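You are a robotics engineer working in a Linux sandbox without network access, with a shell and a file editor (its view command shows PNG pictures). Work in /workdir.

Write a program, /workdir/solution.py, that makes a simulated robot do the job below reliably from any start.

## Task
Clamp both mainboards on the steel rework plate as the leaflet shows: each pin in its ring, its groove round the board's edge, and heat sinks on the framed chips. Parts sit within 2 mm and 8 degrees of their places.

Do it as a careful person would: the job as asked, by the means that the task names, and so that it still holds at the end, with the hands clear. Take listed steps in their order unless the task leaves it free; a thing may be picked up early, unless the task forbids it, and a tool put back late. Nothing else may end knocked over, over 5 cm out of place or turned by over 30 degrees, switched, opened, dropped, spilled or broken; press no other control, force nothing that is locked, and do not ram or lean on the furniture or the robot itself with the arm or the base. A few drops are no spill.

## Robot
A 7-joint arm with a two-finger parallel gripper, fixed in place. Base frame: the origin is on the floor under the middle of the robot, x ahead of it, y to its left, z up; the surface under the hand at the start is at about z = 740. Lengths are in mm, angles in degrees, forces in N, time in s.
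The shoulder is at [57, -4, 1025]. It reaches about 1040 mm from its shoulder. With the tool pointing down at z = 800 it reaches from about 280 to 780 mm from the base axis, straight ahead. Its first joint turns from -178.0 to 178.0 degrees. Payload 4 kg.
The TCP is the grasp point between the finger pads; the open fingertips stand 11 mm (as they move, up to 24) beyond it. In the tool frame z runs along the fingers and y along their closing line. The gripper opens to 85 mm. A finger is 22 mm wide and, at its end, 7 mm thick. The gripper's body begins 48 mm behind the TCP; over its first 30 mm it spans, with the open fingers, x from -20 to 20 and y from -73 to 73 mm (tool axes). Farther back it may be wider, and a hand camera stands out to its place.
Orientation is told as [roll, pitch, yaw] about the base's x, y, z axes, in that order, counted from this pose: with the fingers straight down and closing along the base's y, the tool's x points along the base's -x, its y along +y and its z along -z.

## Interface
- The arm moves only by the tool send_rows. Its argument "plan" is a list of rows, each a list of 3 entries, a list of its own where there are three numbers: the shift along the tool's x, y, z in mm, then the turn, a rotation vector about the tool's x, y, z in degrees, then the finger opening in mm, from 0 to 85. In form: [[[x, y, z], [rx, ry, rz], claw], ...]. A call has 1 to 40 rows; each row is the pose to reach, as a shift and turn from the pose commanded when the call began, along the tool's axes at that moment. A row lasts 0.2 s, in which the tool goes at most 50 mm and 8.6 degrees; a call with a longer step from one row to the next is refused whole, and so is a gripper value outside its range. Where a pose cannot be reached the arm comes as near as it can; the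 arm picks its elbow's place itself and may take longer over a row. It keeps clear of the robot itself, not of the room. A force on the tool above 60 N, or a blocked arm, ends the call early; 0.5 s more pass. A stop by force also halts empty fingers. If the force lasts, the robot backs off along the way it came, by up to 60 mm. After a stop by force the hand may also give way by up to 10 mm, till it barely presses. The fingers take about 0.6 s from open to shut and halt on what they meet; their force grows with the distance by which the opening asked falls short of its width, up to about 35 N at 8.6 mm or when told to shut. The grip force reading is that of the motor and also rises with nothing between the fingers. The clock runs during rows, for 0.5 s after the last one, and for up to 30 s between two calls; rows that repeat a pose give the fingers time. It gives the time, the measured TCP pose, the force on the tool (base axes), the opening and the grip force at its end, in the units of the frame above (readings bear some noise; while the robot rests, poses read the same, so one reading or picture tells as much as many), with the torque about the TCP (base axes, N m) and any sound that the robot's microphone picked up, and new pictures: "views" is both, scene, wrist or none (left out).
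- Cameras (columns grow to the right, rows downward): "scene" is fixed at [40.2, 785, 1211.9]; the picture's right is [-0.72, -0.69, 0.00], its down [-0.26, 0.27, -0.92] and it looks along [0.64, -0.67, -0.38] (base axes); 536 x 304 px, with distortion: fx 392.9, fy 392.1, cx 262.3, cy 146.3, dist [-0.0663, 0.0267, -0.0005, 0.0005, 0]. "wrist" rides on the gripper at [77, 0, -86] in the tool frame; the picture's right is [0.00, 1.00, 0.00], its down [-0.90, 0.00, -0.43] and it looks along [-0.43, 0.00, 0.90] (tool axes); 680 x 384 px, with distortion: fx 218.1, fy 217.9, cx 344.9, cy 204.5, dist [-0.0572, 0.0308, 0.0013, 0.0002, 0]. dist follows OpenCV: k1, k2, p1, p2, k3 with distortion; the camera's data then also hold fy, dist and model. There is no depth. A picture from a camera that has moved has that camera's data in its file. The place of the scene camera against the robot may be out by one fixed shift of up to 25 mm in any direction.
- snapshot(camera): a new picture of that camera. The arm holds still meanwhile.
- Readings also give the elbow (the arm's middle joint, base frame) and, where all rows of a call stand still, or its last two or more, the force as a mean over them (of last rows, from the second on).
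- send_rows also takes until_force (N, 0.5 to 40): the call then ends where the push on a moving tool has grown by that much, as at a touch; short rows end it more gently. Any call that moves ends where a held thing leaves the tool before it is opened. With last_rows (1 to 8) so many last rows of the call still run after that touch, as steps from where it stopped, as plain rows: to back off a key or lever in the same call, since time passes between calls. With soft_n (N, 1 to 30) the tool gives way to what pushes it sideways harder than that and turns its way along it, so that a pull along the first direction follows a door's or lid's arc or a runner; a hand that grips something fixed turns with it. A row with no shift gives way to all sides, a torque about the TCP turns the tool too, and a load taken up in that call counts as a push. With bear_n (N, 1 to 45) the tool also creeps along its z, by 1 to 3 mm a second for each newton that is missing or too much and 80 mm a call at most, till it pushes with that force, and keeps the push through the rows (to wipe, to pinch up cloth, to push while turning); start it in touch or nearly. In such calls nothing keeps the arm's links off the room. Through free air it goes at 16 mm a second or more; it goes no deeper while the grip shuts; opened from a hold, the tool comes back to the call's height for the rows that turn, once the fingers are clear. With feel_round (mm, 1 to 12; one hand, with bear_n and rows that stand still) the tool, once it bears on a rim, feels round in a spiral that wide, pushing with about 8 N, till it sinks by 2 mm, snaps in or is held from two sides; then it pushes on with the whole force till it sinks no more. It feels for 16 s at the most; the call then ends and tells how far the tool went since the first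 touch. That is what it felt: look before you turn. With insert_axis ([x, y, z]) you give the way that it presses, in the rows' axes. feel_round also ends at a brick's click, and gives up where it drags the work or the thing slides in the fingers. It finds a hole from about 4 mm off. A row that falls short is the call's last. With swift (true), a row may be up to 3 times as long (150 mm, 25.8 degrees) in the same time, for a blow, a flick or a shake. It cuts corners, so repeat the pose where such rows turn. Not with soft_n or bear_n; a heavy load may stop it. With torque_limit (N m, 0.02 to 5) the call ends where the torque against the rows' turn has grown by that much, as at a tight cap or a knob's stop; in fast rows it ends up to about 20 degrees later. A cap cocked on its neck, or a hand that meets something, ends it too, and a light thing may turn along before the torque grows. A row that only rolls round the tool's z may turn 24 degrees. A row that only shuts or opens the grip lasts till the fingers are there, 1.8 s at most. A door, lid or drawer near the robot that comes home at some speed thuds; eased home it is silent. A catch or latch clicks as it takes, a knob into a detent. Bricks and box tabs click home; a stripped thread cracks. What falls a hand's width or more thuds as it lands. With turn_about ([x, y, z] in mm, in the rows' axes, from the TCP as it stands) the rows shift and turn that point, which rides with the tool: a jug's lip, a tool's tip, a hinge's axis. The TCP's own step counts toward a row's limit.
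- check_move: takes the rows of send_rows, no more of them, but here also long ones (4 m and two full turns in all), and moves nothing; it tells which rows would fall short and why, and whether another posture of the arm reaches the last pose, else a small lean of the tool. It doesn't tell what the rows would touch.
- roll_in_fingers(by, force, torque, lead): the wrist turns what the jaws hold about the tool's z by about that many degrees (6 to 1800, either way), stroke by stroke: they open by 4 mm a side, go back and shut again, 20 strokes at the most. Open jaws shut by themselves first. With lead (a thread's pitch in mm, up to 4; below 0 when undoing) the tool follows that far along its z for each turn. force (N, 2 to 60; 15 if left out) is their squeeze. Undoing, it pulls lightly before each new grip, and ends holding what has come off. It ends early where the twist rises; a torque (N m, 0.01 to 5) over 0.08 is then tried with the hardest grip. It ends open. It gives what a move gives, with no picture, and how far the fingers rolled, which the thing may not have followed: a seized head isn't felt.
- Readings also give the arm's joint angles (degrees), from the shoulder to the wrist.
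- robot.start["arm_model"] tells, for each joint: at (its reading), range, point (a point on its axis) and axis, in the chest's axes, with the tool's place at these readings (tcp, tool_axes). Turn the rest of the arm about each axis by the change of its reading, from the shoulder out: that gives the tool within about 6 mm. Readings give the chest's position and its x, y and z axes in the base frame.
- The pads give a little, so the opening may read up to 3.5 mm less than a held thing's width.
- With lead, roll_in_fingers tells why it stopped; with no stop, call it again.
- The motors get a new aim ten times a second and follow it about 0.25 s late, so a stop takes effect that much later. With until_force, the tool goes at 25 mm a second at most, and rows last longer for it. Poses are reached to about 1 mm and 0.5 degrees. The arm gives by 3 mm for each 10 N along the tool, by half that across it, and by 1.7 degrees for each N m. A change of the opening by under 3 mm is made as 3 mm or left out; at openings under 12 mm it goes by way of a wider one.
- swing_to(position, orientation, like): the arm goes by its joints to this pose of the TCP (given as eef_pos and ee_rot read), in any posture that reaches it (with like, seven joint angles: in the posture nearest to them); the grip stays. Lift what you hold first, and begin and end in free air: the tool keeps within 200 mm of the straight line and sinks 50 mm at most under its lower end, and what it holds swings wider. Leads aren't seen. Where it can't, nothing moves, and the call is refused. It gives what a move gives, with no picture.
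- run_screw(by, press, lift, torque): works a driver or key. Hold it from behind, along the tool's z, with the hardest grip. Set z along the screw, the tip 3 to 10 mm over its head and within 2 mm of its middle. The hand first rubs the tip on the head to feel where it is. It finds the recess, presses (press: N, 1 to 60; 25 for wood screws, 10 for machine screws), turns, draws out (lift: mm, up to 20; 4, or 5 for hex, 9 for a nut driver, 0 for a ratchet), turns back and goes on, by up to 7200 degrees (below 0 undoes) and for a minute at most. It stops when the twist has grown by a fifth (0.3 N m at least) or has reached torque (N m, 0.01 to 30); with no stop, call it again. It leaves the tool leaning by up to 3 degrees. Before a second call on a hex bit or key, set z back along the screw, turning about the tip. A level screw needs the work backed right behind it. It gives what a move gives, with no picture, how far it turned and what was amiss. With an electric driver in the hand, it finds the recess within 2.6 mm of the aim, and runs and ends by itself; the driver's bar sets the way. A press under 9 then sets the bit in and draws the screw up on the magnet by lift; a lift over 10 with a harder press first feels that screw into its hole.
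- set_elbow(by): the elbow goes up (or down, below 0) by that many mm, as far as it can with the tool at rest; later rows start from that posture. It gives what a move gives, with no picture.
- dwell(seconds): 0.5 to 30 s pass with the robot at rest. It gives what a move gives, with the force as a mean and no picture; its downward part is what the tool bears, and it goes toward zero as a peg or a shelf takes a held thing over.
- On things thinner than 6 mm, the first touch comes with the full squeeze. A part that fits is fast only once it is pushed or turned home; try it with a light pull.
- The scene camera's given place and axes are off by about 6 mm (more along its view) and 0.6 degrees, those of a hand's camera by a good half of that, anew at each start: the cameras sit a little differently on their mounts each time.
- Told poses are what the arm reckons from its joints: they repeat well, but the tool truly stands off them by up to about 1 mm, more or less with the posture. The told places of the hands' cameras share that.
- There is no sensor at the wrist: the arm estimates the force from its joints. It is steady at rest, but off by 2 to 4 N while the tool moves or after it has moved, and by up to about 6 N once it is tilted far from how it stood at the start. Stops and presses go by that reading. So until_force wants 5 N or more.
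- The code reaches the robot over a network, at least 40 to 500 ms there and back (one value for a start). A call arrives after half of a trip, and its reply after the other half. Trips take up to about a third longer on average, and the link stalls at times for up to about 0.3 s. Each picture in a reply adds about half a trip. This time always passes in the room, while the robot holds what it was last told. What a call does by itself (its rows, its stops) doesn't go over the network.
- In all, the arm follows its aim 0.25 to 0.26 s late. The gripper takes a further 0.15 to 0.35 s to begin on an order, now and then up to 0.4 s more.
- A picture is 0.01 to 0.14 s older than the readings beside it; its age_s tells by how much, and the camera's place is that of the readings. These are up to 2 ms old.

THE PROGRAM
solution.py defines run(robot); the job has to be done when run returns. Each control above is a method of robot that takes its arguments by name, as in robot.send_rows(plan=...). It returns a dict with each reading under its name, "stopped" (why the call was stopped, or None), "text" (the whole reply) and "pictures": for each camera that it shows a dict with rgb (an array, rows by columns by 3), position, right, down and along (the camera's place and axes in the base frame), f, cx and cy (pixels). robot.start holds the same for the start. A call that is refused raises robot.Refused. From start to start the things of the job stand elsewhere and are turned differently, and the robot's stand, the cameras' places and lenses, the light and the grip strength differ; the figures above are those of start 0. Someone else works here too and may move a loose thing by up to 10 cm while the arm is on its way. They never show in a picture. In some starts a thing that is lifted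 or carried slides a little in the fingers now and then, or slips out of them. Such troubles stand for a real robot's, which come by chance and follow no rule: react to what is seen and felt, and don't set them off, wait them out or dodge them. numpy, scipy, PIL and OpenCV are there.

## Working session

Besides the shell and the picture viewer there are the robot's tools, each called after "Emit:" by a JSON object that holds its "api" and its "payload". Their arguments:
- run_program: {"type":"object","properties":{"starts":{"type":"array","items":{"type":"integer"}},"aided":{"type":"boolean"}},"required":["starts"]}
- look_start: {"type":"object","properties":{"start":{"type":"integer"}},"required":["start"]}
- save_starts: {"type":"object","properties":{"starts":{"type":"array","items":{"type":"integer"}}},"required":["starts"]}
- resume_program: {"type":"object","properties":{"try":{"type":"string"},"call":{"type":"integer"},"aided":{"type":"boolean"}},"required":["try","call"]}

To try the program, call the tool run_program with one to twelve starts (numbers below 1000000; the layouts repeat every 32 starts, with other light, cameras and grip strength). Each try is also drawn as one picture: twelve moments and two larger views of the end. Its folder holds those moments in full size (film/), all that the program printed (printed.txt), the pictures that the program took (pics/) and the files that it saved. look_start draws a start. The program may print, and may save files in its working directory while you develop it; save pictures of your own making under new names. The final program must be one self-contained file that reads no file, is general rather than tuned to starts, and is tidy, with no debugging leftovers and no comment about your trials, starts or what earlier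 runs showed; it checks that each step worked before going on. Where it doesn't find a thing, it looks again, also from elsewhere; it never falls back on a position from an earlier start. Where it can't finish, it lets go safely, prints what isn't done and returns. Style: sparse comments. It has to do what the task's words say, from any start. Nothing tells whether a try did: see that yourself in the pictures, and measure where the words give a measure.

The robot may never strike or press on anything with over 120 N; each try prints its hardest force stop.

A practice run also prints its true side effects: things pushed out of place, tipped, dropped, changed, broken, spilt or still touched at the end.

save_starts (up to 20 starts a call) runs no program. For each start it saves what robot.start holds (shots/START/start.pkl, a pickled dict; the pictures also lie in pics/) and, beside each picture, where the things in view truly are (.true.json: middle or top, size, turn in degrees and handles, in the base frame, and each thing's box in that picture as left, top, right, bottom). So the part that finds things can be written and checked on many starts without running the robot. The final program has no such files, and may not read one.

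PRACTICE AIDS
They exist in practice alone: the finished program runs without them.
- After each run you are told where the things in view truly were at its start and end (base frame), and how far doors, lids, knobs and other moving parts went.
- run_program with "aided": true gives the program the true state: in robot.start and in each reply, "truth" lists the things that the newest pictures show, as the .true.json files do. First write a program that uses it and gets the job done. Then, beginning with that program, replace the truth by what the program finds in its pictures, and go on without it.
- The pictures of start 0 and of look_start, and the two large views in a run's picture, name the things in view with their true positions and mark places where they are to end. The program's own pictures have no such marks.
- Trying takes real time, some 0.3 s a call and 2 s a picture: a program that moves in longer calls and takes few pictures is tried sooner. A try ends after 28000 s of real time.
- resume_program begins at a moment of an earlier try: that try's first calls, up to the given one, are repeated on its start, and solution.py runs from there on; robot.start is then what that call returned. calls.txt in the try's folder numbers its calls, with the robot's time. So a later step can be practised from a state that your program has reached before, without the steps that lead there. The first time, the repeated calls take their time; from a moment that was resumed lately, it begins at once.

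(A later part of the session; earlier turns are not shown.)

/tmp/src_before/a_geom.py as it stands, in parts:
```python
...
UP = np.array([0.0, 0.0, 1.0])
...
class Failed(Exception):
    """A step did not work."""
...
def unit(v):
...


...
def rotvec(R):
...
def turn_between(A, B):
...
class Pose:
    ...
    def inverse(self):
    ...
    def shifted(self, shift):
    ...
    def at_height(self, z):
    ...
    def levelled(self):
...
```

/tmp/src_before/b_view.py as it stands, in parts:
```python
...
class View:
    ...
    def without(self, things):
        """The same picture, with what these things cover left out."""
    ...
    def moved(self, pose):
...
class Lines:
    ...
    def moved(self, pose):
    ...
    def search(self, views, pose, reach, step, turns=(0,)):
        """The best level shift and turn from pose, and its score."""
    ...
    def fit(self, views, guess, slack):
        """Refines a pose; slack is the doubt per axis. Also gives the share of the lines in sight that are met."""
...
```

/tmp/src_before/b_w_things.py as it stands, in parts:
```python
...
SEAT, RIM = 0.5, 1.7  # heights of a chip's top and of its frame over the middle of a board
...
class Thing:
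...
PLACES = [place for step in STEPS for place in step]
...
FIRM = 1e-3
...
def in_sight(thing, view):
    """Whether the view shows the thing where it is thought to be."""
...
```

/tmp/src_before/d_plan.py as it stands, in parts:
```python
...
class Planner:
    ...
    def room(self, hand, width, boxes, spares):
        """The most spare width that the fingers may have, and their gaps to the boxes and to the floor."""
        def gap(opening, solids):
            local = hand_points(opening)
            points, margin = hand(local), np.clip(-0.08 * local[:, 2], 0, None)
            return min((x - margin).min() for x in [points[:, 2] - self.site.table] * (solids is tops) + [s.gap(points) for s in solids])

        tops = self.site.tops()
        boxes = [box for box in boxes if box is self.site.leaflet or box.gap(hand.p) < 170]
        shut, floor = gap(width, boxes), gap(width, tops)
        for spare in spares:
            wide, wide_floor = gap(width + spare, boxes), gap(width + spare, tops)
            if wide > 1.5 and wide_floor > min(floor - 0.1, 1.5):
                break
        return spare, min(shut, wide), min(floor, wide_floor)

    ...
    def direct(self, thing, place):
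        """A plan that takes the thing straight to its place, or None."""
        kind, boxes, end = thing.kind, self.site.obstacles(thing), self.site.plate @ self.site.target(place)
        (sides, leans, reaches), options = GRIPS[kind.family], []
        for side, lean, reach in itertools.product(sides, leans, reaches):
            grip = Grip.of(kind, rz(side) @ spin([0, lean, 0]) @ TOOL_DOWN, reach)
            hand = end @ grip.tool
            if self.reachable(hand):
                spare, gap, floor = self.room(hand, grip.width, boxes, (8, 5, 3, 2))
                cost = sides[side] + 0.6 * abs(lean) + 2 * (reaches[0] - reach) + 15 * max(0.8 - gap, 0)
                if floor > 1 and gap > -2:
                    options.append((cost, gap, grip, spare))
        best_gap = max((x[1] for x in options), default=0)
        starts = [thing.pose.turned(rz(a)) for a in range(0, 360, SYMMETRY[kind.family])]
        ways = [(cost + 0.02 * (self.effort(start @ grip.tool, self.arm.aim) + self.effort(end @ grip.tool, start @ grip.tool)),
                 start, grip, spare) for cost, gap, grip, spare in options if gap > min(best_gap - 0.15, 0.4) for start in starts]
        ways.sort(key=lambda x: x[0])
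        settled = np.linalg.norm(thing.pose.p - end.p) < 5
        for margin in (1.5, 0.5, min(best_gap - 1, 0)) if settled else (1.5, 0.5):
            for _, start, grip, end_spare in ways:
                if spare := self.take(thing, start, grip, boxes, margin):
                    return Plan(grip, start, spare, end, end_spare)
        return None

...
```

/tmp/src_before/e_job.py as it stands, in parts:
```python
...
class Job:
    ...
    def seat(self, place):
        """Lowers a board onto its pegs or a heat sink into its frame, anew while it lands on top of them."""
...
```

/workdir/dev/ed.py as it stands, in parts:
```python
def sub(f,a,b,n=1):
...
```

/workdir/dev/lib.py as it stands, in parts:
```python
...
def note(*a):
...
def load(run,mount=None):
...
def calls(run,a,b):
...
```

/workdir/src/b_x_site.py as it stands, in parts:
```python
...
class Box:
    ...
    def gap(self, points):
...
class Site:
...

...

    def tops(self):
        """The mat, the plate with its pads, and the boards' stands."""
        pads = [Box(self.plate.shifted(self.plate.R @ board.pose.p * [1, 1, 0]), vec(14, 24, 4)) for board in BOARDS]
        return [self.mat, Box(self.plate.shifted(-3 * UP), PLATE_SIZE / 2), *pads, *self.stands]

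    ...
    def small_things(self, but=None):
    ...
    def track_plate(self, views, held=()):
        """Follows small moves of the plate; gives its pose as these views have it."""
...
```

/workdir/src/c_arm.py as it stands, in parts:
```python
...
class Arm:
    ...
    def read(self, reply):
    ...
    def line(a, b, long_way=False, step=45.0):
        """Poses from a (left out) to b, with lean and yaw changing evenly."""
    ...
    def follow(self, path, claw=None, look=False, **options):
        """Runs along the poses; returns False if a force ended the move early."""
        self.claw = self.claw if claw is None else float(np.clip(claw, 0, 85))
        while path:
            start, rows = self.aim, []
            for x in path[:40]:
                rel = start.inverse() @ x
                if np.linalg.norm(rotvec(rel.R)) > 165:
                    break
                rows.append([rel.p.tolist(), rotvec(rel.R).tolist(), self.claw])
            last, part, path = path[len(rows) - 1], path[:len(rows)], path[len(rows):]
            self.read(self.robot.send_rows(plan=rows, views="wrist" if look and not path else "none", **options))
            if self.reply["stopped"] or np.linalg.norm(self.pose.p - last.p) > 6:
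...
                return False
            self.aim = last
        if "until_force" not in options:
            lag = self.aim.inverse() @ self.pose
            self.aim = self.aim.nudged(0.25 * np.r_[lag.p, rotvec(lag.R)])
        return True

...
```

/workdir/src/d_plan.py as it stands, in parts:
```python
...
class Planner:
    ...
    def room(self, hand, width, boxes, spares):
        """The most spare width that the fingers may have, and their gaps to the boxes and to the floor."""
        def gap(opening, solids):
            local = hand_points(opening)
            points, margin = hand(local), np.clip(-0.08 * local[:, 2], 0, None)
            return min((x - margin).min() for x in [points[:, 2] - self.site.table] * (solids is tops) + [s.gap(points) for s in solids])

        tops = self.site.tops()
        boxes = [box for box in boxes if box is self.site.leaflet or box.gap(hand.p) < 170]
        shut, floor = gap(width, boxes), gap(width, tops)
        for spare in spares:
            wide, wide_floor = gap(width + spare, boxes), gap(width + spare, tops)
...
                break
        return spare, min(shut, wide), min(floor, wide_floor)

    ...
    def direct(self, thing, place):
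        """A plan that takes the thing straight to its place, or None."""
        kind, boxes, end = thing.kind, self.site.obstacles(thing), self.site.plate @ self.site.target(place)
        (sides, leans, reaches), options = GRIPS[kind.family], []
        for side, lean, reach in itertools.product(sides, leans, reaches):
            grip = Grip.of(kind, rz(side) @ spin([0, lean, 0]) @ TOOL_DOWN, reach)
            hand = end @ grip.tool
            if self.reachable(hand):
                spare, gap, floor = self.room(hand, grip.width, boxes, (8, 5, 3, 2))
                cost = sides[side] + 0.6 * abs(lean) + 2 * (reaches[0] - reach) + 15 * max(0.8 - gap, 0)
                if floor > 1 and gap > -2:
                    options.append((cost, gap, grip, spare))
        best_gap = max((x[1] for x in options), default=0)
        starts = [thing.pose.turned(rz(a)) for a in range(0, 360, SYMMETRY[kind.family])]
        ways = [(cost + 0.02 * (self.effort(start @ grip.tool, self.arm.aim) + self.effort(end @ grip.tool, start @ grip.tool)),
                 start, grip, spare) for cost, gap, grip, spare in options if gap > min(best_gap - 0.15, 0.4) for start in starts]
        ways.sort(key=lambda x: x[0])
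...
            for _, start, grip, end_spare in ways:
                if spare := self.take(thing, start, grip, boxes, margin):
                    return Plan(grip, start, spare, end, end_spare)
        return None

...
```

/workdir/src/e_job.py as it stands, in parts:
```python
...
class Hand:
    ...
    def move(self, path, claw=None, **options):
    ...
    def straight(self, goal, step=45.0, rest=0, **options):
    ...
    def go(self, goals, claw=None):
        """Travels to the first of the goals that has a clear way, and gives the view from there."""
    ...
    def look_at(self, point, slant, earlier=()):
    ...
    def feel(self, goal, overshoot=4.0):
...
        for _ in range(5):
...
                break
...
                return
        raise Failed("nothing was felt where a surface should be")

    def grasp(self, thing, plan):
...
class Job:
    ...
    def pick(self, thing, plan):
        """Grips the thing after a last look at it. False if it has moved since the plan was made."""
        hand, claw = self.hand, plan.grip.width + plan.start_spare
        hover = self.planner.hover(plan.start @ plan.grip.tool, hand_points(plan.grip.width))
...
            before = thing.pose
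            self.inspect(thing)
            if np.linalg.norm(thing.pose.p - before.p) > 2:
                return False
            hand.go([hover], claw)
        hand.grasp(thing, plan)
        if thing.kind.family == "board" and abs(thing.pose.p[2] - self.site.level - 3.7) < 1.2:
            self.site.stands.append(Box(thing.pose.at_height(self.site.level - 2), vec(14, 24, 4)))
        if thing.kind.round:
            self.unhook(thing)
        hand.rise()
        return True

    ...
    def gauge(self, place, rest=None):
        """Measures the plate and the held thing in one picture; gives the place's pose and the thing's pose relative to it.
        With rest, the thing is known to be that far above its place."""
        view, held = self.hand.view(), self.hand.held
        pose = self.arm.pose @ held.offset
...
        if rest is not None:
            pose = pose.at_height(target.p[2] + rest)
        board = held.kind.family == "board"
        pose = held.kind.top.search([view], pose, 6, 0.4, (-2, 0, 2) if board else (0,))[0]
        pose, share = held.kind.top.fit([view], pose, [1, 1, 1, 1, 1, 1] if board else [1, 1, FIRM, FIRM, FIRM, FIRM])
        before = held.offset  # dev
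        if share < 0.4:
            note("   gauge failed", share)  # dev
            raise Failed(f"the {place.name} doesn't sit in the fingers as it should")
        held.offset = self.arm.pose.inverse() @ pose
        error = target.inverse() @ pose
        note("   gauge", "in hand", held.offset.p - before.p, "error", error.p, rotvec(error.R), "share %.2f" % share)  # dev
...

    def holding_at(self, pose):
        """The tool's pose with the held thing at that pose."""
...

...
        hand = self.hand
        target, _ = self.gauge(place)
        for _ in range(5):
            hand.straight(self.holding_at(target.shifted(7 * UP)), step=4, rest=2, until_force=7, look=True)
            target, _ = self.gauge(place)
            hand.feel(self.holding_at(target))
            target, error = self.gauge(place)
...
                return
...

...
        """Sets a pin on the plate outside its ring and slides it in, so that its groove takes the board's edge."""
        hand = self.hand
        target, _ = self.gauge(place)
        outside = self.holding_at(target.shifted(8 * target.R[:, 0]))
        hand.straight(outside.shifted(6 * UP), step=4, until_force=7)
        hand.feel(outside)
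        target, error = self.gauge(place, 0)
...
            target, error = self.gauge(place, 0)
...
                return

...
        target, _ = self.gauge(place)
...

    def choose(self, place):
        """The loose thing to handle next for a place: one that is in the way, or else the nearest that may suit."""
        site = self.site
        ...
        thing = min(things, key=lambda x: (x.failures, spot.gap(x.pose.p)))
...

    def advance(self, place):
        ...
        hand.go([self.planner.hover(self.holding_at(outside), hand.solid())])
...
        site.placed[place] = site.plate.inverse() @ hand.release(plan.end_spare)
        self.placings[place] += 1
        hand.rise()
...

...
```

```bash
cd /workdir; python3 - <<'E'
exec(open('dev/lib.py').read())
calls('010_start16',8,62)
E
```

```text
8 31.2 r 10 c 85.0 [526.2 107.8 815.6] yaw-173 lag [ 0.45  0.61 -0.4 ] [-0.3  0.1 -0.3] F [-0.3, -0.1, 0.2] 85.2 0.1  []
9 34.2 r 10 c 85.0 [602.1   7.6 856.3] yaw-112 lag [ 0.21 -0.53  0.3 ] [ 0.1 -0.   0.1] F [-0.3, 0.1, 0.6] 85.2 0.1  []
10 37.3 r 10 c 85.0 [570.8   4.1 815.7] yaw-52 lag [-0.41  0.04 -0.3 ] [-0.  -0.1 -0. ] F [0.2, -0.3, 1.5] 85.2 0.1  []
11 43.0 r 18 c 16.0 [574.9  65.8 804.5] yaw-173 lag [-0.33  0.1   0.18] [ 0.  -0.1 -0.1] F [-1.5, -0.6, -1.0] 15.6 0.1  [('steel re', [575.0, 65.0, 753.0], -90.0, 0)]
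12 45.1 r 5 c 16.0 [575.7  65.8 786.2] yaw-173 lag [ 0.47  0.1  -0.12] [ 0.  -0.1 -0.1] F [0.0, 0.0, 2.1] 15.6 0.0  
13 48.8 r 20 c 16.0 [575.3  65.7 776.1] yaw-173 lag [ 0.07 -0.    9.78] [ 0.   0.  -0.1] F [-1.6, 1.0, 2.0] 15.6 0.1 stopped in row 14: [('steel re', [575.0, 65.0, 753.0], -90.0, 0)]
14 50.8 r 5 c 16.0 [575.2  65.8 804.1] yaw-173 lag [-0.1   0.1   0.01] [ 0.  -0.1 -0.1] F [0.5, 0.8, 0.2] 15.6 0.2  
15 54.7 r 7 c 85.0 [610.2 199.2 805.8] yaw-144 lag [-0.16  0.51 -0.1 ] [-0.   0.1 -0.2] F [-0.7, -1.3, 0.7] 85.2 0.1  []
16 56.8 r 4 c 85.0 [681.7 149.5 790.5] yaw-144 lag [ 0.1  -0.11 -0.17] [ 0.1 -0.   0.1] F [0.3, 0.1, 0.1] 85.2 0.1  []
17 59.4 r 8 c 85.0 [595.7 132.3 794.4] yaw-174 lag [ 0.1  -0.31  0.16] [-0.   0.1  0.1] F [-0.1, -0.8, 0.5] 85.2 0.0  []
18 65.1 r 6 c 58.0 [665.2 236.3 801.4] yaw180 lag [-0.11  0.15 -0.1 ] [-0.1 -0.1  0. ] F [-1.4, -1.0, 0.5] 58.3 0.0  [('customer', [665.0, 235.0, 756.0], -90.0, 0)]
19 67.7 r 8 c 58.0 [665.7 236.  773.8] yaw180 lag [ 0.39 -0.28 -0.02] [ 0.  -0.1  0. ] F [-0.4, 0.6, 1.0] 58.3 0.1  
20 69.6 r 2 c 41.0 [665.7 236.1 774.2] yaw180 lag [ 0.39 -0.18  0.38] [ 0.  -0.1  0. ] F [-0.4, 0.6, 1.1] 46.0 17.7  
21 71.5 r 5 c 41.0 [666.  236.5 802.5] yaw180 lag [0.6  0.4  0.99] [ 0.  -0.2  0. ] F [-0.1, -1.3, -0.9] 46.0 17.9  
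22 73.6 r 6 c 41.0 [575.7 121.  801.2] yaw180 lag [-0.01 -0.7  -0.16] [ 0.1  0.1 -0. ] F [0.7, 0.6, -0.1] 46.0 17.7  [('customer', [575.0, 122.0, 784.0], -90.0, 3)]
23 76.1 r 7 c 41.0 [575.3 120.8 781.6] yaw180 lag [-0.07  0.57 -0.2 ] [-0.1  0.1  0.1] F [0.1, 1.0, 1.4] 46.0 17.9  [('customer', [574.0, 120.0, 764.0], -90.0, 2)]
24 79.3 r 12 c 41.0 [575.4 121.1 775.9] yaw180 lag [0.25 0.1  5.28] [-0.1 -0.1  0. ] F [-0.3, -0.3, 2.2] 46.0 17.6 stopped in row 10: [('customer', [575.0, 121.0, 758.0], -90.0, 2)]
25 80.9 r 2 c 41.0 [574.8 120.7 780.7] yaw180 lag [-0.6 -0.4 -0.2] [-0.1 -0.1  0. ] F [-0.3, 0.5, -0.4] 46.0 18.4  
26 82.4 r 3 c 41.0 [575.1 120.9 782. ] yaw180 lag [-0.05  0.07  0.34] [-0.1 -0.2  0. ] F [0.2, 0.3, -0.5] 46.0 18.0  [('customer', [574.0, 121.0, 764.0], -90.0, 2)]
27 85.6 r 11 c 41.0 [575.3 120.9 775.7] yaw180 lag [0.11 0.25 4.96] [ 0.3 -0.2  0. ] F [0.3, -0.2, 0.4] 46.0 18.1 stopped in row 10: [('customer', [575.0, 121.0, 758.0], -90.0, 2)]
28 87.1 r 2 c 41.0 [575.5 120.7 780.5] yaw180 lag [ 0.2 -0.2 -0.2] [-0.1  0.2  0. ] F [0.7, -0.7, -0.6] 46.0 18.1  
29 88.6 r 3 c 41.0 [575.  120.7 781.6] yaw180 lag [-0.14 -0.17 -0.09] [-0.   0.3  0. ] F [0.5, -0.7, -0.4] 46.0 17.9  [('customer', [574.0, 121.0, 764.0], -90.0, 2)]
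30 91.4 r 12 c 41.0 [575.4 120.6 778.3] yaw-180 lag [ 0.39 -0.13  7.81] [ 0.  -0.1  0.1] F [0.2, -0.6, 1.8] 46.0 17.7 stopped in row 8:  [('customer', [574.0, 121.0, 761.0], -90.0, 2)]
31 93.9 r 8 c 41.0 [575.4 120.7 775.9] yaw-180 lag [ 0.39 -0.03  5.41] [-0.1 -0.1  0.1] F [0.4, 0.8, 2.3] 46.0 17.7 stopped in row 7:  [('customer', [574.0, 121.0, 758.0], -90.0, 2)]
32 95.4 r 2 c 41.0 [573.9 121.1 780.8] yaw-180 lag [-1.5  0.4 -0.1] [ 0.  -0.   0.1] F [-1.0, -0.1, -0.8] 46.0 17.6  
33 96.9 r 3 c 41.0 [574.4 120.6 781.6] yaw-180 lag [-0.86  0.14 -0.46] [0.1 0.  0.1] F [-0.7, 0.2, -1.6] 46.0 18.3  [('customer', [573.0, 121.0, 764.0], -90.0, 2)]
34 99.6 r 12 c 41.0 [575.1 120.7 777.9] yaw-180 lag [0.01 0.1  7.49] [-0.  -0.4  0.2] F [-0.4, 0.3, 1.7] 46.0 17.9 stopped in row 7:  [('customer', [574.0, 121.0, 760.0], -90.0, 2)]
35 101.7 r 8 c 41.0 [575.5 120.8 775.4] yaw-180 lag [0.41 0.2  4.99] [0.2 0.3 0.1] F [0.9, 0.7, 1.6] 46.0 17.5 stopped in row 6:  [('customer', [574.0, 121.0, 758.0], -90.0, 2)]
36 103.5 r 2 c 54.0 [574.5 119.8 775.6] yaw-180 lag [-1.  -1.   0.2] [0.2 0.3 0.1] F [0.1, -0.7, 0.9] 54.0 0.1  
37 105.5 r 5 c 54.0 [574.6 120.5 801. ] yaw-180 lag [-0.65 -0.24  0.77] [0.1 0.3 0.1] F [0.4, 0.7, -0.5] 54.0 0.0  
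38 107.4 r 5 c 85.0 [498.9  44.4 800.5] yaw178 lag [-1.    0.62  0.58] [ 0.1 -0.   0. ] F [1.2, 0.9, -0.6] 85.2 0.0  []
39 109.6 r 6 c 85.0 [475.  152.2 790.4] yaw-152 lag [-0.5  -0.25 -0.27] [-0.   0.1  0. ] F [-0.2, -1.4, 0.5] 85.2 0.1  []
40 112.9 r 10 c 85.0 [646.7  46.3 790.6] yaw-92 lag [-0.53 -0.63 -0.07] [ 0.  -0.  -0.2] F [0.1, -0.4, 0.7] 85.2 0.0  []
41 115.2 r 6 c 85.0 [543.6  22.2 790.6] yaw-62 lag [-0.99 -0.43 -0.07] [ 0.  0. -0.] F [-0.5, 0.1, 1.3] 85.2 0.1  []
42 118.4 r 9 c 85.0 [706.7 287.2 790.7] yaw-46 lag [-0.68  0.1   0.03] [-0.1  0.2 -0.1] F [-1.1, 0.1, -0.2] 85.2 0.1  []
43 122.3 r 14 c 85.0 [693.7 247.2 791. ] yaw-136 lag [ 0.1  -0.15  0.33] [ 0.1 -0.1 -0.1] F [-0.1, 2.2, -0.2] 85.2 0.0  []
44 125.4 r 10 c 85.0 [560.4 230.6 790.8] yaw164 lag [-0.26  0.68  0.13] [-0.1 -0.1  0. ] F [-0.2, -0.6, 0.2] 85.2 0.0  []
45 131.6 r 7 c 58.0 [665.1 331.3 801.5] yaw-180 lag [ 0.24  0.14 -0.23] [-0.3 -0.1  0.1] F [-1.3, -0.7, 0.6] 58.0 0.1  [('donor ma', [665.0, 330.0, 756.0], -90.0, 0)]
46 134.5 r 9 c 58.0 [664.9 330.8 773.5] yaw180 lag [ 0.04 -0.05 -0.14] [-0.2 -0.1 -0. ] F [0.2, -0.3, 1.4] 58.0 0.0  
47 136.4 r 2 c 41.0 [665.  330.8 773.9] yaw180 lag [ 0.14 -0.05  0.26] [-0.2 -0.1 -0. ] F [0.2, -0.3, 1.3] 46.0 17.9  
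48 138.2 r 5 c 41.0 [665.  331.3 802.1] yaw180 lag [0.11 0.13 0.35] [-0.1 -0.  -0. ] F [0.1, -0.3, 0.0] 46.0 18.3  
49 141.2 r 10 c 41.0 [575.7   9.  800.7] yaw-180 lag [ 0.67 -0.43 -0.66] [0.  0.  0.2] F [-0.8, 0.5, -0.6] 46.0 18.5  [('donor ma', [576.0, 9.0, 783.0], -90.0, 2)]
50 144.0 r 8 c 41.0 [574.2   9.6 780. ] yaw-180 lag [ 0.33 -0.08 -0.99] [ 0.2 -0.   0.1] F [0.1, -1.0, 1.4] 46.0 18.3  [('donor ma', [575.0, 9.0, 762.0], -90.0, 1)]
51 146.8 r 11 c 41.0 [574.3   9.7 775.9] yaw-180 lag [0.72 0.03 5.61] [ 0.2 -0.   0.1] F [1.2, 0.1, 2.1] 46.0 17.6 stopped in row 8:  [('donor ma', [574.0, 10.0, 758.0], -90.0, 1)]
52 148.4 r 2 c 41.0 [574.2   9.6 781.3] yaw-180 lag [-0.1 -0.1  0.4] [ 0.2 -0.   0.2] F [0.4, 0.3, -0.8] 46.0 18.1  
53 149.9 r 3 c 41.0 [573.6   9.6 781.7] yaw-180 lag [-0.11  0.06  0.53] [0.2 0.1 0.1] F [0.1, -0.3, -0.2] 46.0 17.8  [('donor ma', [574.0, 10.0, 764.0], -90.0, 1)]
54 152.8 r 12 c 41.0 [574.2   9.7 775.9] yaw-180 lag [0.68 0.08 5.74] [ 0.2  0.3 -0.1] F [1.4, 0.0, 2.1] 46.0 17.9 stopped in row 9:  [('donor ma', [574.0, 10.0, 758.0], -90.0, 1)]
55 154.3 r 2 c 41.0 [573.4   9.9 780.7] yaw-180 lag [-0.8  0.2 -0.2] [ 0.3  0.2 -0.1] F [-0.1, 0.2, -1.1] 46.0 18.3  
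56 155.8 r 3 c 41.0 [573.    9.2 780.8] yaw-180 lag [-0.63 -0.29 -0.29] [-0.1  0.1 -0. ] F [-0.2, 0.2, -0.8] 46.0 17.8  [('donor ma', [573.0, 9.0, 763.0], -90.0, 1)]
57 158.0 r 12 c 41.0 [572.6   9.1 779.5] yaw-180 lag [-0.92 -0.42  9.51] [ 0.  -0.1  0. ] F [-0.2, 0.6, 1.2] 46.0 17.9 stopped in row 5:  [('donor ma', [573.0, 9.0, 762.0], -90.0, 1)]
58 160.4 r 10 c 41.0 [573.7   9.6 776.1] yaw-180 lag [0.18 0.08 6.11] [ 0.  -0.1  0. ] F [0.0, 0.0, 2.7] 46.0 18.1 stopped in row 7:  [('donor ma', [574.0, 10.0, 758.0], -90.0, 1)]
59 162.4 r 7 c 41.0 [573.8   9.6 775.8] yaw-180 lag [0.28 0.08 5.81] [ 0.  -0.1  0. ] F [0.0, 0.4, 3.1] 46.0 18.0 stopped in row 5:  [('donor ma', [574.0, 10.0, 758.0], -90.0, 1)]
60 164.1 r 2 c 41.0 [573.5   9.5 780.7] yaw-180 lag [-0.3 -0.1 -0.1] [ 0.  -0.1  0. ] F [-0.1, -0.4, -0.5] 46.0 17.6  
61 165.5 r 3 c 41.0 [573.    9.  780.5] yaw-180 lag [-0.21 -0.47 -0.37] [-0.2  0.  -0.1] F [0.2, -0.6, -0.7] 46.0 17.9  [('donor ma', [574.0, 9.0, 763.0], -90.0, 1)]
62 168.4 r 12 c 41.0 [573.9   9.3 775.7] yaw-180 lag [ 0.69 -0.17  5.9 ] [-0.1  0.  -0.1] F [2.3, -1.0, 1.3] 46.0 17.8 stopped in row 9:  [('donor ma', [574.0, 9.0, 758.0], -90.0, 1)]
```

```bash
cd /workdir; cp -r src /tmp/src_before; python3 - <<'E'
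exec(open('dev/ed.py').read())
# arm: commanded pose after a stop
sub('c_arm.py','''                nearest = min([start] + part, key=lambda x: np.linalg.norm(x.p - self.pose.p))
                steady = np.linalg.norm(rotvec(nearest.R.T @ self.pose.R)) < 1
                self.aim = Pose(self.pose.p, nearest.R if steady else self.pose.R)
                return False
''','''                passed = [x for a, b in zip([start] + part, part) for x in [a] + self.line(a, b, step=0.2)]
                nearest = min(passed, key=lambda x: np.linalg.norm(x.p - self.pose.p))
                on_path = np.linalg.norm(nearest.p - self.pose.p) < 1.5 and turn_between(nearest.R, self.pose.R) < 1
                self.aim = nearest if on_path else self.pose
                return False
''')
# planner: spare width
sub('d_plan.py','if wide > 1.5 and wide_floor > min(floor - 0.1, 1.5):','if wide > min(shut - 0.1, 1.5) and wide_floor > min(floor - 0.1, 1.5):')
sub('d_plan.py','''        settled = np.linalg.norm(thing.pose.p - end.p) < 5
        for margin in (1.5, 0.5, min(best_gap - 1, 0)) if settled else (1.5, 0.5):''','''        for margin in (1.5, 0.5, min(best_gap - 1, 0)) if self.site.nearly_placed(thing) else (1.5, 0.5):''')
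sub('b_x_site.py','''    def tops(self):''','''    def nearly_placed(self, thing):
        return thing.sure and any(place.kind is thing.kind and np.linalg.norm(self.plate(place.pose.p) - thing.pose.p) < 6 for place in PLACES)

    def tops(self):''')
# feel: press to read the true contact
sub('e_job.py','''        """Comes straight down over goal until it touches something."""
        for _ in range(3):
            before = self.arm.pose.p[2]
            above = goal.at_height(self.arm.aim.p[2] - 1)
            if self.move([above] + self.arm.line(above, goal.shifted(-overshoot * UP), step=1), until_force=5, look=True):
                raise Failed("nothing was felt where a surface should be")
            if self.arm.pose.p[2] < goal.p[2] + 2 or before - self.arm.pose.p[2] < 0.6:
                break
''','''        """Comes straight down over goal until it bears lightly on something."""
        arm = self.arm
        for _ in range(5):
            above = goal.at_height(arm.aim.p[2] - 1)
            if self.move([above] + arm.line(above, goal.shifted(-overshoot * UP), step=1), until_force=5):
                break
            depth = arm.pose.p[2] - 2.2
            self.straight(arm.aim.at_height(depth), step=1.2, rest=1, until_force=15, look=True)
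            note("   feel %.2f %.2f" % (depth + 2.2 - goal.p[2], arm.pose.p[2] - goal.p[2]), arm.reply["force"])  # dev
            if arm.pose.p[2] > depth + 1:
                return
        raise Failed("nothing was felt where a surface should be")
''')
sub('e_job.py','''        if not in_sight(thing, hand.go([hover], claw).without(self.site.small_things(thing))):''','''        view = hand.go([hover], claw).without(self.site.small_things(thing))
        if not (self.site.nearly_placed(thing) or in_sight(thing, view)):''')
sub('e_job.py','''        target = self.site.track_plate([view], [Thing(held.kind, pose)]) @ self.site.target(place)
''','''        target = (self.site.track_plate([view], [Thing(held.kind, pose)]) @ self.site.target(place)).levelled()
''')
s=open('src/e_job.py').read()
a=s.index('    def seat(self, place):'); b=s.index('    def choose(self, place):')
s=s[:a]+'''    def seat_board(self, place):
        """Lowers a board onto its pegs, anew while it lands on top of them."""
        hand = self.hand
        target, _ = self.gauge(place)
        for _ in range(5):
            hand.straight(self.holding_at(target.shifted(7 * UP)), step=4, rest=2, until_force=7, look=True)
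            target, _ = self.gauge(place)
            hand.feel(self.holding_at(target))
            target, error = self.gauge(place)
            if error.p[2] < 1.6 and abs(error.p[:2]).max() < 1:
                return
            hand.straight(self.arm.aim.shifted(7 * UP), step=3)
        raise Failed(f"the {place.name} doesn't go onto its pegs")

    def seat_pin(self, place):
        """Sets a pin on the plate outside its ring and slides it in, so that its groove takes the board's edge."""
        hand = self.hand
        target, _ = self.gauge(place)
        outside = self.holding_at(target.shifted(8 * target.R[:, 0]))
        hand.straight(outside.shifted(6 * UP), step=4, until_force=7)
        hand.feel(outside)
        target, error = self.gauge(place, 0)
        level = self.arm.pose.p[2] + 0.1
        self.hand.move([self.arm.aim.at_height(level)], until_force=15)
        for _ in range(4):
            stops = [self.holding_at(target.shifted(out * target.R[:, 0])).at_height(level) for out in (min(error.p[0] + 1.5, 4.5), 0.35)]
            hand.move(self.arm.line(self.arm.aim, stops[0], step=1.5) + self.arm.line(*stops, step=1) + stops[1:], until_force=7, look=True)
            target, error = self.gauge(place, 0)
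            if error.p[0] < 0.9 and abs(error.p[1]) < 0.7:
                return

    def seat_sink(self, place):
        """Lands a heat sink off centre on its frame, and slides it across until it drops in."""
        hand, arm, drop = self.hand, self.arm, RIM - SEAT
        inward = np.sign(place.board.pose.p - place.pose.p) * [1, 1, 0]
        target, _ = self.gauge(place)
        for sides in ([1, 1, 0], [1, 0.3, 0], [0.3, 1, 0], [1, 1, 0]):
            aside = self.holding_at(target.shifted(1.6 * target.R @ (inward * sides) + drop * UP))
            hand.straight(aside.shifted(4 * UP), step=4, until_force=7)
            hand.feel(aside)
            target, error = self.gauge(place, drop)
            rim, home = arm.pose.p[2], self.holding_at(target)
            beyond = home.shifted(-0.9 * target.R @ unit(error.p * [1, 1, 0]) - 0.2 * UP)
            hand.move(arm.line(arm.aim.at_height(beyond.p[2]), beyond, step=0.6) + [beyond] + [home.shifted(-1.8 * UP)] * 3, until_force=12, look=True)
            seated = arm.pose.p[2] < rim - drop / 2
            note("   sank %.2f" % (rim - arm.pose.p[2]), arm.reply["force"])  # dev
            target, error = self.gauge(place, 0 if seated else drop)
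            if seated:
                return

    def measure(self, place, views):
        """A placed thing's pose in the plate's frame, or None if it doesn't show there."""
        site, kind = self.site, place.kind
        others = [Thing(x.kind, site.plate @ pose) for x, pose in site.placed.items() if x is not place and x.board]
        views = [view.without(others if kind.family == "board" else []) for view in views]
        pose = kind.top.search(views, site.plate @ site.placed[place], 5, 0.5)[0]
        pose, share = kind.top.fit(views, pose, [1, 1, 1, FIRM, FIRM, FIRM] if kind.round else [1, 1, 1, 2, 2, 2])
        error = (site.plate @ site.target(place)).inverse() @ pose  # dev
        note("   audit", place.name, error.p, rotvec(error.R), "share %.2f" % share)  # dev
        return site.plate.inverse() @ pose if share > 0.4 else None

    def sits_well(self, place, pose):
        """After two tries for the best fit, less will do: still well within the leaflet's 2 mm and 8 degrees."""
        if pose is None:
            return False
        error = self.site.target(place).inverse() @ pose
        shift, height, turn = (1.25, 0.8, 4) if self.placings[place] < 3 else (1.5, 1.1, 6.5)
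        return np.linalg.norm(error.p[:2]) < shift and abs(error.p[2]) < height and (place.kind.round or turn_between(error.R, np.eye(3)) < turn)

    def audit(self, board, newest=None):
        """Checks a board and all that is on it; what is amiss in two pairs of views counts as loose again."""
        site, sights = self.site, []
        doubtful = [place for place in site.placed if board in (place, place.board)]
        for _ in range(2):
            for _ in range(2):
                view = self.hand.look_at(site.plate(board.pose.p) + 5 * UP, 33, [view for view, _ in sights])
                sights.append((view, site.track_plate([view])))
            views = [view.moved(site.plate @ plate.inverse()) for view, plate in sights]
            poses = {place: self.measure(place, views) for place in doubtful}
            doubtful = [place for place in doubtful if not self.sits_well(place, poses[place])]
            for place, pose in poses.items():
                if place not in doubtful and (place is newest or np.linalg.norm((pose.p - site.placed[place].p)[:2]) > 0.35):
                    site.placed[place] = pose.levelled().at_height(place.pose.p[2])
            if not doubtful:
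                return
        for place in doubtful:
            note("AMISS", place.name)  # dev
            if place is not board or not any(x.board is board for x in site.placed):
                last = site.placed.pop(place)
                site.loose.append(Thing(place.kind, site.plate @ (poses[place] or last), poses[place] is not None))

'''+s[b:]
open('src/e_job.py','w').write(s)
sub('e_job.py','''        return next((x for x in site.loose if x is not thing and x.kind.family != "board" and spot.gap(x.pose.p) < 24), thing), thing
''','''        strays = [x for x in site.loose if x is not thing and x.kind.family != "board" and not site.nearly_placed(x)]
        return next((x for x in strays if spot.gap(x.pose.p) < 24), thing), thing
''')
sub('e_job.py','''        (self.clamp if place.kind.round else self.seat)(place)
''','''        {"board": self.seat_board, "pin": self.seat_pin, "sink": self.seat_sink}[place.kind.family](place)
''')
sub('e_job.py','self.audit(place.board or place)','self.audit(place.board or place, place)')
E
python3 dev/build.py; python3 - <<'E'
import pickle
L=pickle.load(open('/workdir/runs/010_start16/log.pkl','rb'))
e=L[23]; print({k:v for k,v in e.items() if k in('text',)}); print(e['truth'][:3])
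E
cat runs/010_start16/calls.txt | head -5
```

```text
1588 lines
{'text': "clock: 79.3\neef_pos: [575.4, 121.1, 775.9]\nee_rot: [0.6, -0.1, 179.9]\nforce: [-0.3, -0.3, 2.2]\nmoment: [0.02, -0.03, -0.05]\nopening: 46.0\ngrip_force: 17.6\njoint angles: [12.4, 47.5, -1.6, 88.0, 2.5, 44.8, -15.4]\nelbow: [363.9, 61.9, 1308.9]\njoints allow a turn about the tool's z of: [210.0, -230.0]\nchest position: [0.0, 0.1, 1024.9]\nchest axes: [[1.0, 0.0, 0.0], [0.0, 1.0, 0.0], [0.0, 0.0, 1.0]]\nstopped in row 10: the force on the tool changed by as much as was asked; the commanded pose now lies on the row's line, as far along as the tool got"}
[{'name': 'customer mainboard', 'centre': [575.0, 121.0, 758.0], 'size': [46.0, 70.0, 3.0], 'yaw': -90.0, 'tilt': 2, 'foot_top_z': [756.0, 761.0]}, {'name': 'donor mainboard', 'centre': [665.0, 330.0, 756.0], 'size': [46.0, 70.0, 3.0], 'yaw': -90.0, 'tilt': 0, 'foot_top_z': [754.0, 757.0]}, {'name': 'steel rework plate', 'centre': [575.0, 65.0, 753.0], 'size': [224.0, 136.0, 13.0], 'yaw': -90.0, 'tilt': 0, 'foot_top_z': [746.0, 759.0]}]
1 8.2 s swing_to
2 10.5 s send_rows
3 13.0 s send_rows
4 16.0 s send_rows
5 18.4 s send_rows
```

Emit:
{"api": "run_program", "payload": {"starts": [16], "aided": true}}

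```text
start 16: the program ran to its end; ended at 319 s after 108 calls; force stops 0; side effects: none; picture: runs/011_start16/film.png
truly, at the start (base frame, mm): customer mainboard middle [665.0, 235.0, 756.0], turned -90.0 degrees; donor mainboard middle [665.0, 330.0, 756.0], turned -90.0 degrees; steel rework plate middle [575.0, 65.0, 753.0], turned -90.0 degrees; red clamp pin middle [675.0, -37.0, 754.0], turned -17.0 degrees; red clamp pin middle [673.0, -82.0, 754.0], turned 108.0 degrees; blue clamp pin middle [471.0, 168.0, 754.0], turned -102.0 degrees; blue clamp pin middle [673.0, -259.0, 754.0], turned 50.0 degrees; yellow clamp pin middle [638.0, -164.0, 754.0], turned 29.0 degrees; red clamp pin middle [516.0, -252.0, 754.0], turned 113.0 degrees; red clamp pin middle [709.0, -14.0, 754.0], turned 14.0 degrees; blue clamp pin middle [739.0, 35.0, 754.0], turned 60.0 degrees; blue clamp pin middle [429.0, -195.0, 748.0], turned 171.0 degrees; large heat sink middle [560.0, 267.0, 751.0], turned 68.0 degrees; small heat sink middle [457.0, 372.0, 751.0], turned -42.0 degrees; large heat sink middle [545.0, 324.0, 751.0], turned 4.0 degrees; small heat sink middle [350.0, 131.0, 745.0], turned -168.0 degrees
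truly, at the end (base frame, mm): customer mainboard middle [665.0, 227.0, 756.0], turned -89.0 degrees; donor mainboard middle [665.0, 330.0, 756.0], turned -90.0 degrees; steel rework plate middle [575.0, 65.0, 753.0], turned -90.0 degrees; red clamp pin middle [675.0, -37.0, 754.0], turned -17.0 degrees; red clamp pin middle [673.0, -82.0, 754.0], turned 108.0 degrees; blue clamp pin middle [471.0, 168.0, 754.0], turned -102.0 degrees; blue clamp pin middle [673.0, -259.0, 754.0], turned 50.0 degrees; yellow clamp pin middle [638.0, -164.0, 754.0], turned 29.0 degrees; red clamp pin middle [516.0, -252.0, 754.0], turned 113.0 degrees; red clamp pin middle [709.0, -14.0, 754.0], turned 14.0 degrees; blue clamp pin middle [739.0, 35.0, 754.0], turned 60.0 degrees; blue clamp pin middle [429.0, -195.0, 748.0], turned 171.0 degrees; large heat sink middle [560.0, 267.0, 751.0], turned 68.0 degrees; small heat sink middle [457.0, 372.0, 751.0], turned -42.0 degrees; large heat sink middle [545.0, 324.0, 751.0], turned 4.0 degrees; small heat sink middle [350.0, 131.0, 745.0], turned -168.0 degrees
```

```bash
cd /workdir; grep -v blob runs/011_start16/printed.txt | cut -c1-170 | head -70; python3 - <<'E'
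exec(open('dev/lib.py').read())
calls('011_start16',10,32)
E
```

```text
[0 0] leaflet [153.5   0.   -3. ] 0.0 450 mat [586.    65.25 743.  ] 0.0 [145.5  333.75   3.  ]
[5 19] leaflet [176.38  22.58  -3.  ] 1.0 217 mat [591.25  66.   743.  ] 0.0 [147.75 336.     3.  ]
[5 19] plate [(array([581.5 ,  70.75, 752.  ]), np.float64(93.0), np.float64(0.14)), (array([578.5 ,  68.75, 752.  ]), np.float64(-90.0), np.float64(0.3))]
[10 38] calibrate 5 [ 1.8   1.15 -6.36 -0.19 -0.32  0.11] [575.23  65.81 752.  ] -90.01464138459997 [-0.05  0.01] rms [0.25 0.44 0.16 0.05 0.01 0.03]
[10 38]    boards grey [(array([565.79, 118.79, 755.  ]), np.float32(1.96)), (array([563.56,  10.16, 755.  ]), np.float32(1.65)), (array([665.14, 235.9 , 755.  ]), np.flo
[10 38]    boards green [(array([665.28, 330.78, 755.  ]), np.float32(2.4))]
[14 50]    feel -0.12 -0.22 [-1.3, 0.7, 4.6]
[14 50] level 751.7671898220098
[15 52] calibrate 5 [ 1.82  1.04 -6.15 -0.2  -0.32  0.11] [575.23  65.81 751.77] -90.01800596611638 [-0.05  0.01] rms [0.25 0.44 0.16 0.05 0.01 0.03]
[15 52] leaflet [178.34  19.56  -3.  ] 0.5 218.0 mat [590.5   66.   742.77] 0.0 [148.5 339.    3. ]
[15 52]    boards grey [(array([565.77, 118.79, 754.77]), np.float32(1.95)), (array([563.56,  10.2 , 754.77]), np.float32(1.65)), (array([665.14, 235.9 , 754.77]), np.flo
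[15 52]    boards green [(array([665.27, 330.81, 754.77]), np.float32(2.4))]
[15 52] == customer board grey 46.0 [665.32 235.77 754.77] False
[18 61]    board grey [np.float64(0.67), np.float64(0.31), np.float64(0.29)] [665.44 235.85 756.86] yaw -90.1 tilt 0.7 share 0.87
[18 61] == customer board grey 46.0 [665.44 235.85 756.86] True
[18 61]    plan [ 0.    0.   17.89] yaw -0 12 8
[21 72]    gripped 41.2 0.4 [-0.27 -0.23  0.04]
Looking again: the fingers did not close on the part as planned.
[27 86]    plate moved [-0.4   0.65  0.97] [0.13 0.19 0.08] share 0.70
[27 86]    boards grey [(array([566.48, 118.67, 754.77]), np.float32(1.99)), (array([564.64,  10.57, 754.77]), np.float32(1.63)), (array([664.14, 235.06, 754.77]), np.flo
[27 86]    boards green [(array([664.92, 330.17, 754.77]), np.float32(2.39))]
[27 86] == customer board grey 46.0 [663.64 235.09 754.77] False
[30 95]    board grey [np.float64(0.65), np.float64(0.33), np.float64(0.28)] [664.69 234.65 756.88] yaw -88.1 tilt 0.3 share 0.78
[30 95] == customer board grey 46.0 [664.69 234.65 756.88] True
[30 95]    plan [ 0.    0.   17.89] yaw 2 12 8
[33 106]    gripped 41.2 0.4 [ 0.03 -0.11  0.46]
Looking again: the fingers did not close on the part as planned.
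[39 120]    plate moved [-0.13 -0.04  0.97] [0.04 0.09 0.01] share 0.69
[39 120]    boards grey [(array([565.17, 118.6 , 754.77]), np.float32(1.91)), (array([564.29,  10.31, 754.77]), np.float32(1.65)), (array([664.52, 234.13, 754.77]), np.fl
[39 120]    boards green [(array([666.07, 330.95, 754.77]), np.float32(2.39))]
[39 120] == customer board grey 46.0 [664.28 233.93 754.77] False
[42 129]    board grey [np.float64(0.68), np.float64(0.32), np.float64(0.27)] [664.88 233.26 756.93] yaw -89.0 tilt 0.4 share 0.73
[42 129] == customer board grey 46.0 [664.88 233.26 756.93] True
[42 129]    plan [ 0.    0.   17.89] yaw 1 12 8
[45 141]    gripped 41.5 0.5 [-0.12 -0.03 -0.58]
Looking again: the fingers did not close on the part as planned.
[51 155]    plate moved [0.37 0.01 0.95] [ 0.07  0.19 -0.02] share 0.68
[51 155]    boards grey [(array([566.39, 118.51, 754.77]), np.float32(1.95)), (array([562.82,   9.67, 754.77]), np.float32(1.6)), (array([664.82, 232.94, 754.77]), np.flo
[51 155]    boards green [(array([665.82, 330.8 , 754.77]), np.float32(2.48))]
[51 155] == customer board grey 46.0 [664.62 233.14 754.77] False
[54 164]    board grey [np.float64(0.69), np.float64(0.32), np.float64(0.3)] [664.76 232.65 756.83] yaw -89.0 tilt 0.4 share 0.80
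[54 164] == customer board grey 46.0 [664.76 232.65 756.83] True
[54 164]    plan [ 0.    0.   17.89] yaw 1 12 8
[57 175]    gripped 41.2 0.0 [ 0.17  0.08 -0.08]
Looking again: the fingers did not close on the part as planned.
[63 189]    plate moved [-0.28  0.03  1.  ] [ 0.13  0.07 -0.09] share 0.69
[63 189]    boards grey [(array([566.66, 118.52, 754.77]), np.float32(1.97)), (array([565.24,   9.89, 754.77]), np.float32(1.66)), (array([665.25, 232.2 , 754.77]), np.fl
[63 189]    boards green [(array([665.2 , 330.71, 754.77]), np.float32(2.45))]
[63 189] == customer board grey 46.0 [664.93 231.91 754.77] False
[66 198]    board grey [np.float64(0.59), np.float64(0.32), np.float64(0.29)] [665.05 231.5  756.83] yaw -89.2 tilt 0.1 share 0.91
[66 198] == customer board grey 46.0 [665.05 231.5  756.83] True
[66 198]    plan [ 0.    0.   17.89] yaw 1 12 8
[69 210]    gripped 41.2 0.0 [-0.15 -0.16  0.12]
Looking again: the fingers did not close on the part as planned.
[75 224]    plate moved [ 0.01 -0.11  0.84] [0.05 0.1  0.06] share 0.68
[75 224]    boards grey [(array([566.85, 118.74, 754.77]), np.float32(1.91)), (array([562.52,  10.29, 754.77]), np.float32(1.65)), (array([664.76, 231.73, 754.77]), np.fl
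[75 224]    boards green [(array([665.95, 331.46, 754.77]), np.float32(2.45))]
[75 224] == customer board grey 46.0 [664.34 232.25 754.77] False
[78 232]    board grey [np.float64(0.6), np.float64(0.32), np.float64(0.3)] [665.24 230.86 756.97] yaw -89.0 tilt 0.1 share 0.85
[78 232] == customer board grey 46.0 [665.24 230.86 756.97] True
[78 232]    plan [ 0.    0.   17.89] yaw 1 12 8
[81 244]    gripped 41.2 0.0 [-0.03  0.27  0.05]
Looking again: the fingers did not close on the part as planned.
[87 258]    plate moved [0.06 0.07 0.78] [0.11 0.14 0.03] share 0.70
[87 258]    boards grey [(array([566.4 , 118.87, 754.77]), np.float32(1.96)), (array([562.9 ,  10.3 , 754.77]), np.float32(1.59)), (array([664.87, 230.41, 754.77]), np.fl
[87 258]    boards green [(array([664.99, 330.41, 754.77]), np.float32(2.43))]
[87 258] == customer board grey 46.0 [664.54 230.44 754.77] False
[90 267]    board grey [np.float64(0.57), np.float64(0.33), np.float64(0.28)] [665.03 229.92 756.77] yaw -89.2 tilt 0.2 share 0.76
[90 267] == customer board grey 46.0 [665.03 229.92 756.77] True
[90 267]    plan [ 0.    0.   17.89] yaw 1 12 8
10 37.6 r 10 c 85.0 [571.1   4.4 816. ] yaw-52 lag [-0.36  0.34  0.  ] [-0.  -0.1  0.2] F [0.9, -0.8, 1.1] 85.2 0.1  []
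11 43.1 r 18 c 16.0 [575.7  65.7 804.5] yaw-173 lag [ 0.47 -0.11  0.18] [ 0.2  0.1 -0.1] F [-1.1, -0.4, 0.3] 15.6 0.1  [('steel re', [575.0, 65.0, 753.0], -90.0, 0)]
12 45.2 r 5 c 16.0 [575.7  65.8 786. ] yaw-173 lag [ 0.47 -0.01 -0.32] [ 0.2  0.2 -0.1] F [0.3, 0.7, 1.5] 15.6 0.0  
13 48.8 r 20 c 16.0 [575.5  65.7 776.2] yaw-173 lag [ 0.27 -0.11  9.88] [ 0.2  0.2 -0.1] F [-0.1, 0.7, 1.3] 15.6 0.1 stopped in row 13: 
14 50.2 r 3 c 16.0 [575.6  65.8 776.1] yaw-173 lag [ 0.37 -0.01  2.1 ] [ 0.1  0.1 -0.1] F [-1.3, 0.7, 4.6] 15.6 0.1  [('steel re', [575.0, 65.0, 753.0], -90.0, 0)]
15 52.5 r 6 c 16.0 [575.2  65.9 804.5] yaw-173 lag [-0.03  0.09  0.41] [ 0.2  0.1 -0.1] F [-0.2, 0.3, -1.9] 15.6 0.0  
16 56.3 r 7 c 85.0 [610.2 198.7 805.2] yaw-143 lag [-0.57 -0.2  -0.7 ] [-0.1 -0.3  0.1] F [-0.2, -0.6, 0.3] 85.2 0.1  []
17 58.2 r 4 c 85.0 [682.4 150.  790.7] yaw-144 lag [0.39 0.17 0.03] [-0.1  0.1  0.1] F [-1.1, 1.4, 0.4] 85.2 0.1  []
18 60.9 r 8 c 85.0 [595.7 132.7 793.9] yaw-174 lag [-0.31 -0.12 -0.34] [-0.2 -0.2  0.1] F [1.3, 0.2, 2.0] 85.2 0.0  []
19 67.7 r 6 c 58.0 [665.4 236.7 801.9] yaw180 lag [0.03 0.31 0.15] [-0.   0.2 -0.1] F [-1.8, -0.1, -0.3] 58.3 0.1  [('customer', [665.0, 235.0, 756.0], -90.0, 0)]
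20 70.4 r 8 c 58.0 [665.  236.3 774.3] yaw180 lag [-0.37  0.23 -0.44] [-0.   0.2 -0.1] F [0.0, -0.3, 2.1] 58.3 0.0  
21 72.1 r 2 c 41.0 [665.1 236.3 774.7] yaw180 lag [-0.27  0.23 -0.04] [-0.   0.2 -0.1] F [-0.1, -0.4, 2.1] 41.2 0.4  
22 73.8 r 2 c 58.0 [665.1 236.3 774.6] yaw180 lag [-0.2   0.17 -0.13] [-0.   0.2 -0.1] F [-0.1, -0.1, 1.9] 58.3 0.1  
23 75.7 r 5 c 58.0 [665.7 236.5 799.6] yaw180 lag [0.45 0.03 0.08] [-0.   0.  -0.1] F [0.1, 0.8, -1.0] 58.3 0.2  
24 78.4 r 9 c 85.0 [418.3 265.1 959.4] yaw-180 lag [-0.26 -1.36 -0.37] [ 0.  -0.2  0.2] F [-0.1, -0.5, 1.2] 85.2 0.1  []
25 80.8 r 7 c 85.0 [627.8 266.3 959.3] yaw-180 lag [-0.76 -0.16 -0.47] [ 0.  -0.2  0.2] F [-0.6, 0.6, 0.7] 85.2 0.0  []
26 83.8 r 10 c 85.0 [629.  -93.9 959.5] yaw-180 lag [ 0.44 -0.36 -0.27] [ 0.1 -0.2  0.2] F [-0.5, -0.1, 0.7] 85.2 0.1  []
27 86.3 r 7 c 85.0 [418.6 -93.4 959.3] yaw-180 lag [ 0.04  0.14 -0.47] [ 0.  -0.2  0.2] F [0.4, 0.6, -0.1] 85.2 0.0  []
28 90.3 r 11 c 85.0 [609.5 198.  793.8] yaw-144 lag [-0.17 -0.   -0.44] [-0.1  0.3 -0.1] F [0.0, -0.7, 1.7] 85.2 0.0  []
29 92.3 r 4 c 85.0 [680.8 148.5 790.2] yaw-144 lag [ 0.48 -0.65 -0.47] [ 0.2  0.1 -0.2] F [-1.1, -0.2, 1.5] 85.2 0.1  []
30 94.6 r 6 c 85.0 [586.3 276.5 790.7] yaw-144 lag [-0.36 -0.29  0.03] [ 0.1  0.1 -0.1] F [0.9, 1.3, 0.9] 85.2 0.1  []
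31 101.8 r 8 c 58.0 [664.8 234.6 801.2] yaw-178 lag [ 0.02  0.12 -0.31] [-0.1 -0.1  0.1] F [-1.2, 0.9, 0.8] 58.3 0.1  [('customer', [664.0, 234.0, 756.0], -88.0, 0)]
32 104.4 r 8 c 58.0 [664.8 234.9 774.1] yaw-178 lag [ 0.02  0.31 -0.66] [-0.1 -0.1  0.1] F [0.0, 0.3, 1.6] 58.3 0.1  
```

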